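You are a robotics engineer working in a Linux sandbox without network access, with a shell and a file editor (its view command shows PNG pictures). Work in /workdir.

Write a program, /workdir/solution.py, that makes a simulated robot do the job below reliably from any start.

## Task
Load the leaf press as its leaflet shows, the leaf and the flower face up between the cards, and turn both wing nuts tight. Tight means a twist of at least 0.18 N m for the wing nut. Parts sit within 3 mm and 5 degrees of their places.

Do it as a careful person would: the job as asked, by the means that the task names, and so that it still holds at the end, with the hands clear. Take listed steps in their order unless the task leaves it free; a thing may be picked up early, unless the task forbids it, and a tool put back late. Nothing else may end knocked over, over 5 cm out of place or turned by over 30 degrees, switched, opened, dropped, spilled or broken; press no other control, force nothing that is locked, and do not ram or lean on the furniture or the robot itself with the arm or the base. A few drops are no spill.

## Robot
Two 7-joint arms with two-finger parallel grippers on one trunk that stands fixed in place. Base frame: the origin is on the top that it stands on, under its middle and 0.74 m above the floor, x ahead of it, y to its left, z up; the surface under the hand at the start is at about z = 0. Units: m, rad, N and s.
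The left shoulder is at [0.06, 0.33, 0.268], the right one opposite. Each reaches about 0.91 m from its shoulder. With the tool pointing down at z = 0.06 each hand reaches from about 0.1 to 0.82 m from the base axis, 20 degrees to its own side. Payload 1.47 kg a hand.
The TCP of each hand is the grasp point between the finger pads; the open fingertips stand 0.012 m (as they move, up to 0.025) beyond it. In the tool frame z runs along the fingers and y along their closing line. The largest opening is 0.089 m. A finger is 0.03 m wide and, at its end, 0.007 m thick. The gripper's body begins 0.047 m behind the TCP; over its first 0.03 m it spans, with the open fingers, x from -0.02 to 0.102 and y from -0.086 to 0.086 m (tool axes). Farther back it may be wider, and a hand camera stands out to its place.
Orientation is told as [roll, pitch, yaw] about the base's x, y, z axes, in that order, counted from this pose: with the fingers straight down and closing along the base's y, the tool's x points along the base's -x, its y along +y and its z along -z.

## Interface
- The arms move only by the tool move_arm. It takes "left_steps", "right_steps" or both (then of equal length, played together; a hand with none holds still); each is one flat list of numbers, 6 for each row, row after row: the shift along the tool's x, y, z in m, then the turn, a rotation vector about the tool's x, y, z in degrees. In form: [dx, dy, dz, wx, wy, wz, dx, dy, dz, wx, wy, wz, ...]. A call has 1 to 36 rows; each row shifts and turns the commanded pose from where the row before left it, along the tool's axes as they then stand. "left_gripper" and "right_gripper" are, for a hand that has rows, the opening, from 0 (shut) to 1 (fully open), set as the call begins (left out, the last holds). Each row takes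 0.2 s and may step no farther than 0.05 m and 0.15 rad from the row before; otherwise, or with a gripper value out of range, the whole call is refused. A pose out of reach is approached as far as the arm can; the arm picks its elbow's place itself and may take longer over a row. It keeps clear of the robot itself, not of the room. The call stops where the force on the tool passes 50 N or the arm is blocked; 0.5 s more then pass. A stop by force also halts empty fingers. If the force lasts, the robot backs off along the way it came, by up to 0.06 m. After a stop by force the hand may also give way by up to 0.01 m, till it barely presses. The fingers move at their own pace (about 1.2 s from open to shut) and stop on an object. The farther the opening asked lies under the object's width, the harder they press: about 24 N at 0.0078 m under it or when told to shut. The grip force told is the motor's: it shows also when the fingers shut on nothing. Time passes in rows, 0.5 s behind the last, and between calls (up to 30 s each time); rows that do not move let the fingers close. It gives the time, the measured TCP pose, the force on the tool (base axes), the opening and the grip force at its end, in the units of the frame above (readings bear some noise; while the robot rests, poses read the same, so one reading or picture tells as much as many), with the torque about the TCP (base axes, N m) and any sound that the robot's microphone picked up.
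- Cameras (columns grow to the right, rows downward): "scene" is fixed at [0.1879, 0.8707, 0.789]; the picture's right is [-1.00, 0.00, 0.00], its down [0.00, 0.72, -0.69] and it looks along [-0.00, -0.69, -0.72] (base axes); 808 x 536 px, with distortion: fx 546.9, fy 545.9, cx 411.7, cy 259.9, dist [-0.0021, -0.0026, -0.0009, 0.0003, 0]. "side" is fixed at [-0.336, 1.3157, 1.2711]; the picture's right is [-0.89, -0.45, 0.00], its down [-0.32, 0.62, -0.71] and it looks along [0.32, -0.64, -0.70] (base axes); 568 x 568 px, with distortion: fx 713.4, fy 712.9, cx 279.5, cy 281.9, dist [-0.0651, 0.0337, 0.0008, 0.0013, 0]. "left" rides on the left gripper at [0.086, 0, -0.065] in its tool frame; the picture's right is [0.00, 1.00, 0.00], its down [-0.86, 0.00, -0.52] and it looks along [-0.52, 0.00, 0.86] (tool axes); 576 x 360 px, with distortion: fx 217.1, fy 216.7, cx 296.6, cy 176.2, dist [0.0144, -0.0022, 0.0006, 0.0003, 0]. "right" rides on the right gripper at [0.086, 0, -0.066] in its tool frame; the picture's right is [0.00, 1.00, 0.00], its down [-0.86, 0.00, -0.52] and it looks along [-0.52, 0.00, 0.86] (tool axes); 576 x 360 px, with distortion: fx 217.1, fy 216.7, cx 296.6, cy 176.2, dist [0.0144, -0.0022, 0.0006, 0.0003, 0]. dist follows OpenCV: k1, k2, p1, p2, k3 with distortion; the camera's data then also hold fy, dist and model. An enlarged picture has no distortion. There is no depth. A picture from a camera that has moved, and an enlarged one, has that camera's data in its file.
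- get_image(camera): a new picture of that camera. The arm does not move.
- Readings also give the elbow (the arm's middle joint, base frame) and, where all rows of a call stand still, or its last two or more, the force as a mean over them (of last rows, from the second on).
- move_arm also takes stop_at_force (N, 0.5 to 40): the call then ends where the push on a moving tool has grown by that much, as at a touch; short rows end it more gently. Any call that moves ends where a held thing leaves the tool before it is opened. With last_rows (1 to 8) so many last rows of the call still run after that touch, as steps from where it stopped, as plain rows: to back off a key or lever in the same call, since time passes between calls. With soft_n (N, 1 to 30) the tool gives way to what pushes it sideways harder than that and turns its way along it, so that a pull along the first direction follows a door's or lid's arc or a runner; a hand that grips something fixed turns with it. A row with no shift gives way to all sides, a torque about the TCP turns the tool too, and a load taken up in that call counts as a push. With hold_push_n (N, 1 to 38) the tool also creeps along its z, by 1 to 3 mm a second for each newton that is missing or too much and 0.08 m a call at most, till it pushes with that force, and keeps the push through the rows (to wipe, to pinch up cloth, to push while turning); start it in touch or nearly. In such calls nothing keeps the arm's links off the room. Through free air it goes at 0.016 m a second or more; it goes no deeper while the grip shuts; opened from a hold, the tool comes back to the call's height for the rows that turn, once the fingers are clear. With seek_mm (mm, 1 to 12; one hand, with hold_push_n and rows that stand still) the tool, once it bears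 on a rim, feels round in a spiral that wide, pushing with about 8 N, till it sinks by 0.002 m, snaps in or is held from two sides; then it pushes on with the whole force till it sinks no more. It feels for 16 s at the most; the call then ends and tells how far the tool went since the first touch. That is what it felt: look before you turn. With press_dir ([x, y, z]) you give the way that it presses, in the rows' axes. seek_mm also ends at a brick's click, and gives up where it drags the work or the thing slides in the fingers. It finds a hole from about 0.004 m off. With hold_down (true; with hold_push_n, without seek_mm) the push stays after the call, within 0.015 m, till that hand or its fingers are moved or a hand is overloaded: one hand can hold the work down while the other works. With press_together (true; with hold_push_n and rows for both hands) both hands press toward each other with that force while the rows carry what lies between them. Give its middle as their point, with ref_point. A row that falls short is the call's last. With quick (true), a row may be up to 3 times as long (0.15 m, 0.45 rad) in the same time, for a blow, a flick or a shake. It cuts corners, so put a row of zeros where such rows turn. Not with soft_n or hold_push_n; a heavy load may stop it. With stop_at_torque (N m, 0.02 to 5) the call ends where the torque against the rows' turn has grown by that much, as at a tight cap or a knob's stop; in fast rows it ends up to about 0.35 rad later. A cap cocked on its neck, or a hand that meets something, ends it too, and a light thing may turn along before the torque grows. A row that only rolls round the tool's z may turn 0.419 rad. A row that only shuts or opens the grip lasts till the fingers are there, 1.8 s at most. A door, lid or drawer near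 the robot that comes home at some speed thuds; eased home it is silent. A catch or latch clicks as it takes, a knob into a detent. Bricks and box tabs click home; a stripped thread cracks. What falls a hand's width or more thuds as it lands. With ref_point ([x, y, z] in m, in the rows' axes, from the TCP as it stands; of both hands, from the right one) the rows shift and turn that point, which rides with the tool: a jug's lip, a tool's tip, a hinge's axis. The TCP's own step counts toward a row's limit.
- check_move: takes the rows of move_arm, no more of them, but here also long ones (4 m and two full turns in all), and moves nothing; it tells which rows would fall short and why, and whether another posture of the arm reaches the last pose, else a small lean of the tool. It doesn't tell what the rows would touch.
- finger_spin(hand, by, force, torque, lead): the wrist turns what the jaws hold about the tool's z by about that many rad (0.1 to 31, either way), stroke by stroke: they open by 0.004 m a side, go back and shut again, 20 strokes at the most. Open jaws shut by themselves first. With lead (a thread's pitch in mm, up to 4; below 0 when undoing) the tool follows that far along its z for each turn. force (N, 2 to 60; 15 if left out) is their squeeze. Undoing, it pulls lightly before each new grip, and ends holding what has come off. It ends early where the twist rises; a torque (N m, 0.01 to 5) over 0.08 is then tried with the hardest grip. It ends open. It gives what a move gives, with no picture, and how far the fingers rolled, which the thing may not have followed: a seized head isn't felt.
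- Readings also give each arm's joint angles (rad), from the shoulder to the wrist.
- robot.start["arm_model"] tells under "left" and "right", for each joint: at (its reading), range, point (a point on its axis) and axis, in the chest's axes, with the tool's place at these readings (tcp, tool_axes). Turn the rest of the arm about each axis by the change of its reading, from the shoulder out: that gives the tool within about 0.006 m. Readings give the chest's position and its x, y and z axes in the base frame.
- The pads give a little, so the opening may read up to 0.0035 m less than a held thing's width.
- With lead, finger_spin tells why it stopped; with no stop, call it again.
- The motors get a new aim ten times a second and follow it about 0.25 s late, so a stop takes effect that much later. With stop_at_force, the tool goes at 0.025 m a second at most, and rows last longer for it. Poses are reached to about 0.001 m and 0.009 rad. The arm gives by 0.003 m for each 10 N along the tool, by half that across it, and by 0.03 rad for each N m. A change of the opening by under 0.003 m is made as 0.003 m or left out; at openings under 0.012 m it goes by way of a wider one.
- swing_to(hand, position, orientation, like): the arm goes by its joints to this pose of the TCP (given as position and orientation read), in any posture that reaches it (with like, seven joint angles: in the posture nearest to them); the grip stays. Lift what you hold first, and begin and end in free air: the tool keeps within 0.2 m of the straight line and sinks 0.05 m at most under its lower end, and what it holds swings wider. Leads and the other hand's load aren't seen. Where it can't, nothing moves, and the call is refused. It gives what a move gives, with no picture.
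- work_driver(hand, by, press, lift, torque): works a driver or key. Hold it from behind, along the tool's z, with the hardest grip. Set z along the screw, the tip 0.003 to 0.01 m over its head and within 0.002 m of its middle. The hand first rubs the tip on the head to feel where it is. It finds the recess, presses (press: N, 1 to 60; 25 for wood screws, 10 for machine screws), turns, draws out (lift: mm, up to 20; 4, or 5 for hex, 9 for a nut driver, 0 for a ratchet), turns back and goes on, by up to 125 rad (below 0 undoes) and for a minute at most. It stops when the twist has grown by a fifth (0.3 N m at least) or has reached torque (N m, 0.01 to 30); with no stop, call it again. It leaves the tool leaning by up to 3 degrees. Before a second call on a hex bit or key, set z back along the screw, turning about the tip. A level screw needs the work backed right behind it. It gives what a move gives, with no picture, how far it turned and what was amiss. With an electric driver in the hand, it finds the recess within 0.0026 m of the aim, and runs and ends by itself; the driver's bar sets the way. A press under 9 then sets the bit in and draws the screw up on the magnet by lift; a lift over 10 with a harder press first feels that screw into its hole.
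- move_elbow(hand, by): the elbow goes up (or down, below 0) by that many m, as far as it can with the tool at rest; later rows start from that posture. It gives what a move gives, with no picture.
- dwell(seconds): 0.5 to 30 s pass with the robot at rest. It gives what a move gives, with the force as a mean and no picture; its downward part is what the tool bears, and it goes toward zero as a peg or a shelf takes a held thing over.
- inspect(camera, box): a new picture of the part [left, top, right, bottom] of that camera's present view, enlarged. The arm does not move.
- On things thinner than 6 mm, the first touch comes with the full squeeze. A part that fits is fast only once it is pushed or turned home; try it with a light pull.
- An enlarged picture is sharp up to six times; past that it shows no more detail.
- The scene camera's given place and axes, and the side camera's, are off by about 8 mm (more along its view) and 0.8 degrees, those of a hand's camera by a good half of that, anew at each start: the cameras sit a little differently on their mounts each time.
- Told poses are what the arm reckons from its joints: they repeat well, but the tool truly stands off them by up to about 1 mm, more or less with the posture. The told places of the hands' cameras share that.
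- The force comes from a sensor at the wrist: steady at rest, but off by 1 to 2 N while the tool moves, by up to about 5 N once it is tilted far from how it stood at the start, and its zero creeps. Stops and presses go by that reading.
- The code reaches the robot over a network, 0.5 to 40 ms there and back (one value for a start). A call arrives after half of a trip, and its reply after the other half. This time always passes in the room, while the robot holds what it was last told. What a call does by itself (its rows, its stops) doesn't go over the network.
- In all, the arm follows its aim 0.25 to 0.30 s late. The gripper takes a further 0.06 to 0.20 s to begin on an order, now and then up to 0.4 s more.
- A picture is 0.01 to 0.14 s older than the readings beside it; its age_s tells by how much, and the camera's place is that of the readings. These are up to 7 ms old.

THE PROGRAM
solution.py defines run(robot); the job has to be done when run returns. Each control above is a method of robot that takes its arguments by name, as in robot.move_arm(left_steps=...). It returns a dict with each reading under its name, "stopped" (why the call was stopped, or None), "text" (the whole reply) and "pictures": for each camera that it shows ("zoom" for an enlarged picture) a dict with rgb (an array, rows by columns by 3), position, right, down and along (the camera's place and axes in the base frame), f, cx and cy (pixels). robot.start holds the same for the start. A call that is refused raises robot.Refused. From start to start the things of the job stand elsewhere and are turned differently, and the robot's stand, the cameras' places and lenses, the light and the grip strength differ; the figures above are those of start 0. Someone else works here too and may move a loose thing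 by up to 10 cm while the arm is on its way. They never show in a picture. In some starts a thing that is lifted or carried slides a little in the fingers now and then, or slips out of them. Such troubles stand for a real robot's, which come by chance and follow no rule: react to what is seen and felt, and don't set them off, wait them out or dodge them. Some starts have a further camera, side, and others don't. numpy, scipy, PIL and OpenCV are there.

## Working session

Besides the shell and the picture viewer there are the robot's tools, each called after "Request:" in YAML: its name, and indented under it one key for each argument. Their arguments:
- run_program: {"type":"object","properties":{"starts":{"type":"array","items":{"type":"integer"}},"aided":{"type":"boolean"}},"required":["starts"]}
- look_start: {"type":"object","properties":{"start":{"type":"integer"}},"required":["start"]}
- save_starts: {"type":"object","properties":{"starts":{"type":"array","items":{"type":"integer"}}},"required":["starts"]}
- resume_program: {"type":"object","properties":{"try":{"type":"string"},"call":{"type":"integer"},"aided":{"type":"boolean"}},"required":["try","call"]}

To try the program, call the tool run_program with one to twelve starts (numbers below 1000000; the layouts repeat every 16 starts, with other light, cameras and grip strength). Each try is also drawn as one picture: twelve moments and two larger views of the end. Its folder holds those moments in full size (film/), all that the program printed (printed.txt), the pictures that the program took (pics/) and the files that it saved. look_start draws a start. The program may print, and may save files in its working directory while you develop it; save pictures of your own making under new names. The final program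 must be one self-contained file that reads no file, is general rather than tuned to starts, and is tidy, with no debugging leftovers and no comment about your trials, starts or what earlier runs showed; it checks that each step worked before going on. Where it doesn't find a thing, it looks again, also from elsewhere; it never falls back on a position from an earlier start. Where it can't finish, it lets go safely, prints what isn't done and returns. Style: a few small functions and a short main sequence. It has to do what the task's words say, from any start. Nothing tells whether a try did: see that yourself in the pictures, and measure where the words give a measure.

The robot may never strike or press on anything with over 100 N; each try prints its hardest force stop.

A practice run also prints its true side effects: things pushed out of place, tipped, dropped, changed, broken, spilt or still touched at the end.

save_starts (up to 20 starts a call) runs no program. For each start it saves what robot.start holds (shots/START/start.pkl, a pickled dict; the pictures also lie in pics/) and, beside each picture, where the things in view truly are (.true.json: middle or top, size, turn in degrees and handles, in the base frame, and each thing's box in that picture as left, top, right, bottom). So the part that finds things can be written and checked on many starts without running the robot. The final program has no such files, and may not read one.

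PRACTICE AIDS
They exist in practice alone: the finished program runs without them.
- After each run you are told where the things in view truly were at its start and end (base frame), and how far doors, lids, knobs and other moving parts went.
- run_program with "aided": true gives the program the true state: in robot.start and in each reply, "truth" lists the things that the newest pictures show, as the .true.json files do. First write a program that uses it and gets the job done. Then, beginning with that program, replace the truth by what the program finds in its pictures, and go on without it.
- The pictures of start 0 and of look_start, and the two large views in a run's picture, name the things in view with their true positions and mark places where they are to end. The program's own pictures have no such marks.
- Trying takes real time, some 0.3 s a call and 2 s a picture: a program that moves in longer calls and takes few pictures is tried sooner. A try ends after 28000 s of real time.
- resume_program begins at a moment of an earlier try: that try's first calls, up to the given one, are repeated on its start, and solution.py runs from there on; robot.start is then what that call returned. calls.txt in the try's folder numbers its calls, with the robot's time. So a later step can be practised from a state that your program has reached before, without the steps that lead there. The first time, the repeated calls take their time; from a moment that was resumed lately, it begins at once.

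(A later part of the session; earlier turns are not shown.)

View /workdir/dev/a.png

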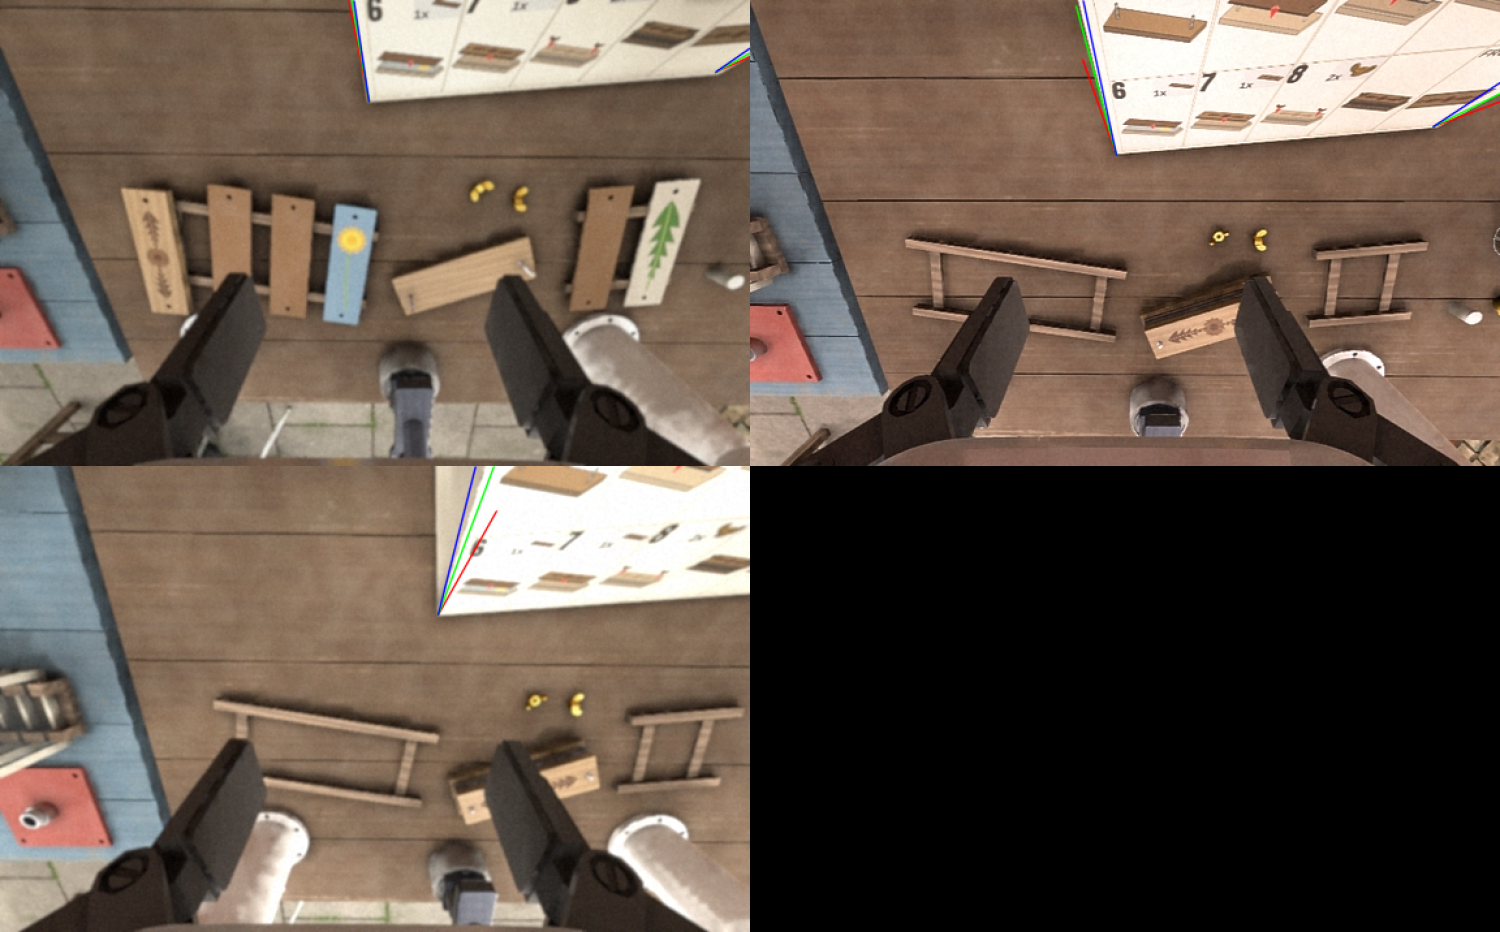

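```bash
cd /workdir && wc -l dev/src/*.py && cat dev/src/a_base.py dev/src/b_vision.py
```

```text
  137 dev/src/a_base.py
  361 dev/src/b_vision.py
  176 dev/src/c_arm.py
  606 dev/src/d_job.py
  258 dev/src/e_nuts.py
   29 dev/src/f_main.py
   47 dev/src/m_drop.py
   19 dev/src/m_nuts.py
   26 dev/src/m_probe.py
   24 dev/src/m_t.py
   35 dev/src/z_debug.py
 1718 total
"""Load the leaf press (card, leaf, card, flower, card, top board) and turn both wing nuts tight.

Everything is found with the hand cameras. Poses are 4 x 4 matrices in the base frame. A slab's frame lies
in the middle of its top face with x along it; a nut's lies in its bottom face with x along its wings.
"""
from collections import Counter
from contextlib import suppress
from copy import copy
from dataclasses import dataclass
from itertools import product

import cv2
import numpy as np
from numpy.linalg import inv, norm
from scipy.optimize import least_squares, minimize
from scipy.spatial.transform import Rotation

PI = np.pi
ORDER = ("card", "leaf", "card", "flower", "card", "board")
SIZE = {"base": (0.21, 0.072, 0.015), "board": (0.2, 0.056, 0.012), "card": (0.2, 0.056, 0.004),
        "leaf": (0.2, 0.056, 0.003), "flower": (0.2, 0.056, 0.003), "rail": (0.014, 0.076, 0.014)}
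# brightness and warmth of colour against the table's, as tones() gives them
TONES = (("wood", 0.22, 0.145), ("wood", 0.45, 0.055), ("wood", 0.65, -0.02), ("leaf", 0.75, -0.25),
         ("flower", 0.5, -0.6), ("table", 0, 0.01), ("rest", 0.2, -0.03), ("grey", 0, -0.25), ("blue", -0.1, -0.6))
SLAB_VIEW = (0.26, 0.12)
REST_TOP, RAIL_X = 0.014, 0.06
STUD_X, STUD_TOP, STUD_TIP_RADIUS, HOLE_RADIUS = 0.086, 0.054, 0.002, 0.0039
HUB_RADIUS, HUB_HEIGHT, NUT_HEIGHT, NUT_SPAN, WING_THICKNESS = 0.007, 0.009, 0.018, 0.033, 0.003
WING_OUTLINE = np.array([(6.5, 2.8), (13, 5), (16.5, 11.3), (16, 15.8), (12.7, 17.8), (9.5, 16.2), (5.8, 9.3)]) / 1000
NUT_DROOP = 0.56  # a lying nut may tip over by this angle onto its wings
BRUSH = cv2.getStructuringElement(cv2.MORPH_ELLIPSE, (13, 13))
NUT_BLOCK, STUD_BLOCK = (0.034, 0.034), (0.01, 0.01)
FULL_OPENING, GRIP_DEPTH = 0.089, 0.0068
COLUMN_BERTH = 0.1  # a load keeps this far from the axis of an arm's column
LANE_X = 0.29  # between the arms' columns and the leaflet a hand can turn with its load
CARRY_HEIGHT, NUT_CARRY_HEIGHT, LOOK_HEIGHT, SURVEY_HEIGHT = 0.086, 0.11, 0.15, 0.33
TIGHT_TWIST, LEAST_TWIST, MOST_STROKES = 0.32, 0.23, 20
TRIES = 20


class Mishap(Exception):
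    """A step did not go as expected; look again and retry."""


class Unfinished(Exception):
    """The job cannot be finished."""


@dataclass(eq=False)
class Thing:
    kind: str
    pose: np.ndarray


# ---------------------------------------------------------------- geometry

def wrap(angle):
    return (angle + PI) % (2 * PI) - PI


def rigid(shift=(0, 0, 0), turn=(0, 0, 0)):
    pose = np.eye(4)
    pose[:3, :3], pose[:3, 3] = Rotation.from_rotvec(turn).as_matrix(), shift
    return pose


def flat(x, y, z, yaw=0.0):
    return rigid((x, y, z), (0, 0, yaw))


def yaw_of(pose):
    return np.arctan2(pose[1, 0], pose[0, 0])


def apply(pose, points):
    return np.asarray(points) @ pose[:3, :3].T + pose[:3, 3]


def apart(a, b):
    """Distance between two poses, seen from above."""
    return norm(a[:2, 3] - b[:2, 3])


def facing(pose, direction):
    """The pose, turned end for end if need be so that its x points rather along the direction."""
    return pose if pose[:3, 0] @ direction >= 0 else pose @ flat(0, 0, 0, PI)


def hand(x, y, z, azimuth=0.0, lean=0.0):
    """A hand pointing down with its camera toward the azimuth; leaning raises the camera."""
    return flat(x, y, z, azimuth) @ rigid(turn=(PI, 0, 0)) @ rigid(turn=(0, lean, 0))


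def split(pose):
    """A hand's pose as x, y, z, azimuth and its tilt about and across the azimuth."""
    axis = np.cross((0, 0, -1), pose[:3, 2])
    tilt = axis * np.arctan2(norm(axis), -pose[2, 2]) / max(norm(axis), 1e-12)
    azimuth = yaw_of(rigid(turn=-tilt) @ pose)
    return np.r_[pose[:3, 3], azimuth, apply(flat(0, 0, 0, -azimuth), tilt)[:2]]


def join(q):
    return flat(*q[:4]) @ rigid(turn=(q[4], q[5], 0)) @ hand(0, 0, 0)


def between(waypoints, step, turn):
    """Poses along the waypoints (as from split), at most a step and a turn apart."""
    poses = []
    for a, b in zip(waypoints, waypoints[1:]):
        count = int(np.ceil(max(norm((b - a)[:3]) / step, norm((b - a)[3:]) / turn)))
        poses += [join(a + (b - a) * (i + 1) / count) for i in range(count)]
    return poses


def nut_middle(pose):
    return apply(pose, (0, 0, HUB_RADIUS))


def fingertip(opening):
    """How far the fingertips stand beyond the TCP."""
    return np.interp(opening, (0, 0.014, 0.033, 0.056, 0.07, 0.089), (0.0244, 0.0253, 0.0245, 0.0218, 0.0187, 0.012))


def hand_points(opening):
    """Points that fill the fingers, knuckles, body, camera and wrist, in the tool frame."""
    gap, tip, knuckle = opening / 2, fingertip(opening), 0.055 + 0.35 * opening
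    boxes = [((-0.015, 0.015), (gap, gap + 0.007), (tip - 0.007, tip)),
             ((-0.015, 0.015), (gap, gap + 0.015), (-0.02, tip - 0.007)),
             ((-0.015, 0.015), (0, knuckle), (-0.08, -0.04)),
             ((-0.037, 0.037), (0, 0.052), (-0.185, -0.047)),
             ((0.03, 0.108), (0, 0.022), (-0.1, -0.06)),
             ((-0.057, -0.035), (0, 0.025), (-0.12, -0.082)),
             ((-0.05, 0.05), (0, 0.05), (-0.3, -0.185))]
    half = np.vstack([list(product(*[np.linspace(*span, 3) for span in box])) for box in boxes])
    return np.vstack([half, half * (1, -1, 1)])


# ---------------------------------------------------------------- vision

def camera_pose(picture):
    pose = np.eye(4)
    pose[:3] = np.column_stack([picture[key] for key in ("right", "down", "along", "position")])
    return pose


def tones(colours):
    """Brightness and warmth of colours, both logarithmic."""
    return np.log(colours + 10) @ np.float32([(1 / 3, 1), (1 / 3, 0), (1 / 3, -1)])


class View:
    """An undistorted picture from a hand camera, with the hand's pose."""

    def __init__(self, picture, arm):
        self.rgb = picture["rgb"].astype(np.float32)
        self.focal, self.centre = picture["f"], np.array([picture["cx"], picture["cy"]])
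        self.arm, self.tool = arm, arm.pose()

    @property
    def camera(self):
        return self.tool @ self.arm.mount

    def colours(self, points):
        """The colours at a grid of points, NaN outside the picture."""
        seen = apply(inv(self.camera), points)
        pixels = self.focal * seen[..., :2] / np.maximum(seen[..., 2:], 1e-3) + self.centre
        return cv2.remap(self.rgb, pixels.astype(np.float32), None, cv2.INTER_LINEAR, borderValue=(np.nan,) * 3)

    def patch(self, pose, xs, ys):
        """The pose's x-y plane as seen from straight above."""
        x, y = np.meshgrid(xs, ys, indexing="ij")
        return self.colours(apply(pose, np.dstack([x, y, 0 * x])))

    def shadings(self, kind):
        """The view itself and, for a card or the blue blotter, one shaded by warmth of colour,
        in which it outshines all that it may lie on."""
        yield self
        if kind in ("card", "flower"):
            warmth = tones(self.rgb)[..., 1] - self.arm.table_tone[1]
            level = 2 * np.clip(warmth, -0.05, 0.18) if kind == "card" else np.clip(-warmth, 0.1, 0.6) - 0.2
            shaded = copy(self)
            shaded.rgb = np.dstack([110 * np.exp(level)] * 3)
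            yield shaded

    def onto(self, points, height):
        """Where the lines of sight through the points meet a level."""
        eye = self.camera[:3, 3]
        rays = np.asarray(points) - eye
        return eye + rays * (height - eye[2]) / rays[..., 2:]


def inflow(patch, soft):
    """Summed over a shape, this tells along how much of its outline it is brighter than its surroundings."""
    level = np.log(patch.sum(-1) + 30)
    seen = np.isfinite(level).astype(np.float32)
    level = cv2.GaussianBlur(np.nan_to_num(level), None, 1.4) / (cv2.GaussianBlur(seen, None, 1.4) + 1e-6)
    gx, gy = np.gradient(level) * seen
    size = np.sqrt(gx * gx + gy * gy + soft * soft)
    return -np.gradient(gx / size, axis=0) - np.gradient(gy / size, axis=1)


def summed(flow, inside):
    """The flow summed over a shape at every place; inside is the depth within the shape in pixels."""
    return cv2.filter2D(flow, -1, np.clip(inside + 0.5, 0, 1).astype(np.float32), borderType=cv2.BORDER_CONSTANT)


def outlines(view, size, around, reach, least):
    """(score, pose) of the bright rectangles of this size near a place, best first."""
    cell = 0.0025
    axis = np.arange(-reach - 0.12, reach + 0.12, cell)
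    flow = inflow(view.patch(flat(*around), axis, axis), 0.025)
    x, y = np.mgrid[-46:47, -46:47]
    yaws = np.arange(0, PI, PI / 60)
    scores = np.array([summed(flow, np.minimum(size[0] / 2 / cell - abs(x * np.cos(a) + y * np.sin(a)),
                                               size[1] / 2 / cell - abs(y * np.cos(a) - x * np.sin(a))))
                       for a in yaws]) * cell / (2 * size[0] + 2 * size[1])
    top = scores.max(0)
    peaks = np.argwhere((top > least) & (top == cv2.dilate(top, np.ones((17, 17)))))
    found = [(top[i, j], flat(*around) @ flat(axis[i], axis[j], 0, yaws[scores[:, i, j].argmax()]))
             for i, j in peaks if max(abs(axis[i]), abs(axis[j])) <= reach]
    return sorted(found, key=lambda item: -item[0])


def classify(view, pose, share=0.6):
    """A slab's kind by its face, and its pose with x toward the leaf's tip or the flower's head."""
    xs = np.linspace(-0.07, 0.07, 57)
    face = view.patch(pose, xs, np.linspace(-0.022, 0.022, 23))
    if np.isnan(face).mean() > 0.4:
        return Thing("unknown", pose)
    rim = face[:, [0, 1, -2, -1]]
    seen = tones(rim[np.isfinite(rim).all(2)]) - view.arm.table_tone
    nearest = norm((seen[:, None] - [tone for _, *tone in TONES]) * (1, 7), axis=2).argmin(1)
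    (kind, votes), = Counter(TONES[i][0] for i in nearest).most_common(1)
    rim, middle = np.nanmedian(rim, (0, 1)), np.nanmedian(face[:, 9:14], (0, 1))
    if kind == "wood":
        pale = (tones(rim) - view.arm.table_tone) @ (1, -3) > 0
        kind = "board" if middle.sum() < 0.88 * rim.sum() else "base" if pale else "card"
    if kind not in SIZE or votes < share * len(seen) or kind == "leaf" and middle[1] < 1.03 * middle[::2].max():
        return Thing("unknown", pose)
    ink = (norm(face - rim, axis=2) > 0.25 * rim.mean()).mean(1)
    return Thing(kind, pose if ink @ xs >= 0 else pose @ flat(0, 0, 0, PI))


def is_kind(thing, kind):
    """Whether a slab looks like this kind. Light may make a card and the base look alike."""
    return thing.kind == kind or {thing.kind, kind} == {"card", "base"}


def covers(thing, pose, margin):
    """Whether the pose's middle lies over the slab."""
    return bool(np.all(abs(apply(inv(thing.pose), pose[:3, 3])[:2]) < np.array(SIZE[thing.kind][:2]) / 2 + margin))


def table_tone(views):
    xs, ys = np.linspace(0.15, 0.45, 40), np.linspace(-0.3, 0.3, 80)
    return np.nanmedian([tones(view.patch(flat(0, view.tool[1, 3], 0), xs, ys)) for view in views], (0, 1, 2))


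def find_slabs(views, kind, heights, least):
    """Slabs of this kind's size at these heights in pictures taken from high up, the clearest first."""
    found = []
    for view, height in product(views, heights):
        for shading in view.shadings(kind):
            for score, pose in outlines(shading, SIZE[kind], (0.3, view.tool[1, 3], height), 0.3, least):
                thing = classify(view, pose)
                if thing.kind != "unknown":
                    found.append((score - 0.05 * abs(pose[1, 3] - view.tool[1, 3]) - height, thing))
    slabs = []
    for _, thing in sorted(found, key=lambda item: -item[0]):
        if not any(other.kind == thing.kind and covers(other, thing.pose, 0.005)
                   and abs(other.pose[:3, 0] @ thing.pose[:3, 0]) > 0.97 for other in slabs):
            slabs.append(thing); thing.score = _
    return slabs


def edge_rays(view, pose, size, reach, bright, flank=0.0):
    """Lines of sight (camera frame) to the edges near a slab's outline, each with the side (nx, ny, distance,
    width of its flank as seen) that it belongs to, and the number of places searched. Sides whose flank faces
    the camera count only if the flank's height is given."""
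    eye = apply(inv(pose), view.camera[:3, 3])
    rays, sides, searched = [np.zeros((0, 3))], [], 0
    for axis, sign in product((0, 1), (1, -1)):
        half = size[axis] / 2
        if sign * eye[axis] > half + 0.1 * eye[2] and not flank:
            continue
        band = np.clip((sign * eye[axis] - half) / max(eye[2], 0.01), 0, 2) * flank
        offsets = np.arange(-reach, reach + band + 1e-6, 0.0002)
        points = np.zeros((40 if axis else 16, len(offsets), 3))
        points[..., axis] = sign * (half + offsets)
        points[..., 1 - axis] = np.linspace(-1, 1, len(points))[:, None] * (size[1 - axis] / 2 - 0.004)
        slope = np.gradient(cv2.GaussianBlur(view.colours(apply(pose, points)), (9, 1), 1.5), axis=1)
        slope = -slope.sum(2) if bright else abs(slope).sum(2)
        seen = ~np.isnan(slope).any(1)
        slope, points = slope[seen], points[seen]
        peak, top = slope.argmax(1), slope.max(1)
        weight = np.maximum(slope - top[:, None] / 2, 0) * (abs(np.arange(len(offsets)) - peak[:, None]) < 8)
        good = (top > 1.5) & (peak > 1) & (peak < len(offsets) - 2)
        hits = (points * weight[..., None]).sum(1)[good] / weight.sum(1)[good, None]
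        rays.append(apply(inv(view.camera) @ pose, hits))
        sides += [(sign * (axis == 0), sign * (axis == 1), half, band)] * len(hits)
        searched += seen.sum()
    return np.vstack(rays), np.array(sides).reshape(-1, 4), searched


def misfit(camera, pose, rays, sides):
    """How far, in mm, each line of sight passes from its side of the slab."""
    camera = inv(pose) @ camera
    rays = rays @ camera[:3, :3].T
    hits = camera[:2, 3] - rays[:, :2] * camera[2, 3] / rays[:, 2:]
    beyond = (hits * sides[:, :2]).sum(1) - sides[:, 2]
    return (beyond - 0.9 * np.clip(beyond, 0, sides[:, 3])) * 1000


def nudged(pose, change):
    """The pose shifted by three numbers in mm and turned by three in hundredths of a radian."""
    return pose @ rigid(change[:3] / 1000, change[3:] / 100)


def fit_slab(views, pose, size, free, reaches, bright=True, flank=0.0):
    """Fit a slab's outline to the pictures' edges. Gives the share of the outline that matches, and the pose."""
    for reach in reaches:
        seen = [(view.camera, *edge_rays(view, pose, size, reach, bright, flank)) for view in views]

        def errors(x):
            moved = nudged(pose, x * free)
            return np.concatenate([misfit(camera, moved, rays, sides) for camera, rays, sides, _ in seen] + [x / 30])

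        result = least_squares(errors, np.zeros(6), loss="cauchy", f_scale=reach * 150, max_nfev=30)
        pose = nudged(pose, result.x * free)
    return (abs(result.fun[:-6]) < 0.6).sum() / max(sum(searched for *_, searched in seen), 40), pose


def best(fits):
    return max(fits, key=lambda fit: fit[0])


def slab_outline(kind):
    """Points all over a slab's underside."""
    return np.array(list(product(np.linspace(-0.5, 0.5, 15), (-0.5, 0, 0.5), (-1,)))) * SIZE[kind]


def lying_fits(views, thing):
    """(match, pose) for a slab about where it is thought to lie, from ever steeper first guesses."""
    size = length, width, thickness = SIZE[thing.kind]
    for roll, shaded in product((0, 0.35, 0.7, 1.0), zip(*[view.shadings(thing.kind) for view in views])):
        for _, rough in outlines(shaded[0], (length, width * np.cos(roll)), thing.pose[:3, 3], 0.04, 0.45)[:2]:
            for side, pitch in product((1, -1) if roll else (1,), (0, 0.15, -0.15)):
                pose = facing(rough, thing.pose[:3, 0]) @ rigid(turn=(side * roll, pitch, 0))
                _, pose = fit_slab(shaded, pose, size, [1] * 6, (0.012, 0.006, 0.003), True, thickness)
                match, pose = fit_slab(views, pose, size, [1] * 6, (0.002, 0.002), False, thickness)
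                if (-0.004 < apply(pose, slab_outline(thing.kind))[:, 2].min() < STUD_TOP + 0.005
                        and any(is_kind(classify(view, pose), thing.kind) for view in views)):
                    yield match, pose


def fit_lying(views, thing):
    """The exact pose of a slab that lies, perhaps aslant, about where it is thought to; None if there is none."""
    fits = [(0.55, None)]
    for fit in lying_fits(views, thing):
        fits.append(fit)
        if fit[0] > 0.88:
            break
    _, found = best(fits)
    log('lying',thing.kind,_,*(() if found is None else (found[:3,3],np.degrees(yaw_of(found)),np.degrees(np.arcsin(found[2,:2])),VERSUS(views,found))))
    return found


def find_disc(view, pose, radius, reach, hole=False):
    """The middle of a bright disc, or of a hole, near the pose and in its plane; None if there is none."""
    cell = 0.0001
    axis = np.arange(-reach - radius - 0.001, reach + radius + 0.001, cell)
    patch = view.patch(pose, axis, axis)
    flow = inflow(abs(patch - np.nanmedian(patch, (0, 1))) if hole else patch, 0.015)
    x, y = np.mgrid[-41:42, -41:42]
    score = summed(flow, radius / cell - np.hypot(x, y)) * cell / (2 * PI * radius)
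    i, j = np.unravel_index(score.argmax(), score.shape)
    log('hole' if hole else 'stud',score[i,j],round(axis[i]*1e3,1),round(axis[j]*1e3,1))
    return apply(pose, (axis[i], axis[j], 0)) if score[i, j] > (0.45 if hole else 0.6) else None


def solve_mount(views, slab):
    """The camera's true place on its hand, from several views of a slab that lies flat at a known height."""
    seen, size = [], SIZE[slab.kind]
    for view in views:
        found = [item for rise in np.linspace(-0.016, 0.016, 5)
                 for item in outlines(view, size, slab.pose[:3, 3] + (0, 0, rise), 0.035, 0.6)]
        if not found:
            raise Mishap("the card is not where it was")
        rough = facing(best(found)[1], slab.pose[:3, 0])
        _, pose = fit_slab([view], rough, size, [1] * 6, (0.008, 0.004, 0.002))
        seen.append((view.camera, *edge_rays(view, pose, size, 0.002, True)[:2]))

    def errors(x):
        pose = slab.pose @ flat(x[6] / 1000, x[7] / 1000, 0, x[8] / 100)
        return np.concatenate([misfit(nudged(camera, x[:6]), pose, *edges) for camera, *edges in seen] + [x / 20])

    result = least_squares(errors, np.zeros(9), loss="cauchy", f_scale=0.5)
    log('mount',result.x,np.percentile(abs(result.fun),[50,85]),len(seen))
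    if np.percentile(abs(result.fun), 85) > 0.7:
        raise Mishap("the views of the card do not agree")
    return nudged(views[0].arm.mount, result.x[:6])


def find_leaflets(views):
    """Points along the front foot of the white leaflets that stand at the back of the table."""
    xs, ys, points = np.arange(0.3, 0.56, 0.004), np.arange(-0.14, 0.141, 0.004), []
    for view in views:
        patch = view.patch(flat(0, view.tool[1, 3], 0), xs, ys).min(2)
        table = np.nanmedian(view.rgb.min(2))
        white = cv2.morphologyEx((patch > 2.2 * table).astype(np.uint8), cv2.MORPH_OPEN, np.ones((2, 9)))
        _, labels = cv2.connectedComponents(white | np.isnan(patch) | (xs[:, None] > 0.55))
        standing = (labels == labels[-1, 0]) & (white > 0)
        points += [(xs[column.argmax()], view.tool[1, 3] + y) for column, y in zip(standing.T, ys) if column.any()]
    return np.array(points + [(0.53, y) for y in np.arange(-0.4, 0.41, 0.02)])


def brassiness(patch):
    """By how much each place is yellower than the wood around, be it in shade or gleaming."""
    red, green, blue = np.moveaxis(patch, -1, 0)
    deep, pale = (green - blue) / (green + blue + 20), 2 * (2 * green - red - blue) / (red + green + blue + 30)
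    return np.nan_to_num(np.maximum(deep - np.nanmedian(deep), (pale - np.nanmedian(pale)) * (red > green)))


def find_nuts(views, press, press_top):
    """Small brass things in pictures taken from high up, on the table or on the press."""
    axis, found = np.arange(-0.3, 0.3, 0.0015), []
    for view in views:
        middle = flat(0.3, view.tool[1, 3], HUB_RADIUS)
        patch = view.patch(middle, axis, axis)
        brass = (brassiness(patch) > 0.16) & (patch[..., 0] > 1.2 * np.nanmedian(patch[..., 0]))
        blobs = cv2.morphologyEx(brass.astype(np.uint8), cv2.MORPH_CLOSE, np.ones((3, 3)))
        _, _, stats, centres = cv2.connectedComponentsWithStats(blobs)
        for (*_, wide, high, area), (j, i) in zip(stats[1:], centres[1:]):
            if 25 < area < 400 and 10 < max(wide, high) < 50:
                point = apply(middle, (axis[int(i)], axis[int(j)], 0))
                raised = flat(*view.onto(point, press_top + HUB_RADIUS)[:2], press_top)
                found.append((abs(axis[int(j)]), raised if covers(press, raised, 0) else flat(*point[:2], 0)))
    nuts = []
    for _, pose in sorted(found, key=lambda item: item[0]):
        if all(apart(pose, nut.pose) > 0.022 for nut in nuts):
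            nuts.append(Thing("nut", pose))
    return nuts


def nut_pieces():
    """The nut as three convex sets of points: the hub and the two wings."""
    turns = np.linspace(0, 2 * PI, 20, endpoint=False)
    hub = [(HUB_RADIUS * np.cos(a), HUB_RADIUS * np.sin(a), z) for a in turns for z in (0, HUB_HEIGHT)]
    wing = np.array([(r, y * WING_THICKNESS / 2, z) for r, z in WING_OUTLINE for y in (-1, 1)])
    return np.array(hub), wing, wing * (-1, 1, 1)


def bridged(mask):
    """The mask with narrow gaps, such as gleams leave, filled in."""
    return cv2.morphologyEx(mask, cv2.MORPH_CLOSE, BRUSH)


def match_nut(view, place, levels, margin):
    """(match, pose) of nuts that stand, lie or lean on their wings on the levels, fitted to the brass near a place."""
    cell = 0.0003
    axis = np.arange(-150, 151) * cell
    brass = (brassiness(view.patch(flat(*place), axis, axis)) > margin).astype(np.uint8)
    shapes, _ = cv2.findContours(bridged(cv2.morphologyEx(brass, cv2.MORPH_OPEN, np.ones((3, 3)))),
                                 cv2.RETR_EXTERNAL, cv2.CHAIN_APPROX_NONE)
    mask = cv2.GaussianBlur(cv2.drawContours(np.zeros(brass.shape, np.float32), shapes, -1, 1, cv2.FILLED), None, 1.5)
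    pieces, remoteness = nut_pieces(), 4 * np.hypot(*np.meshgrid(axis, axis))

    def stencil(pose):
        """Positive within the nut's outline and negative on a rim around it."""
        drawn = np.zeros(mask.shape, np.uint8)
        for piece in pieces:
            pixels = (view.onto(apply(pose, piece), place[2])[:, 1::-1] - place[1::-1] - axis[0]) / cell
            cv2.fillConvexPoly(drawn, cv2.convexHull(np.round(pixels * 16).astype(np.int32)), 1, shift=4)
        drawn = bridged(drawn)
        return (2.0 * drawn - cv2.dilate(drawn, BRUSH)) / max(drawn.sum(), 1)

    for level, tip in product(levels, (0, PI / 2, PI / 2 + NUT_DROOP)):
        def placed(x):
            middle = view.onto(place + (x[0] / 1000, x[1] / 1000, 0), level + HUB_RADIUS)
            return flat(*middle, x[2] / 20) @ rigid(turn=(tip, 0, 0)) @ flat(0, 0, -HUB_RADIUS)

        turns = np.arange(0, 2 * PI if tip else PI, PI / 12) * 20
        scores = np.array([cv2.filter2D(mask, -1, stencil(placed((0, 0, turn)))[70:-70, 70:-70],
                                        borderType=cv2.BORDER_CONSTANT) for turn in turns]) - remoteness
        k, i, j = np.unravel_index(scores.argmax(), scores.shape)
        rough = np.array([axis[i] * 1000, axis[j] * 1000, turns[k]])
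        result = minimize(lambda x: -(stencil(placed(x)) * mask).sum(), rough, method="Nelder-Mead",
                          options={"initial_simplex": np.vstack([rough, rough + np.eye(3)]), "xatol": 0.05, "fatol": 1e-3})
        yield -result.fun - remoteness[i, j], placed(result.x)


def fit_nut(view, place, levels):
    """The exact pose of a nut near a place, from its outline; None if there is none."""
    match, pose = best([fit for margin in (0.11, 0.06) for fit in match_nut(view, place, levels, margin)])
    log('nut',match,pose[:3,3],np.degrees(yaw_of(pose)),pose[:3,2])
    return pose if match > 0.62 else None
```

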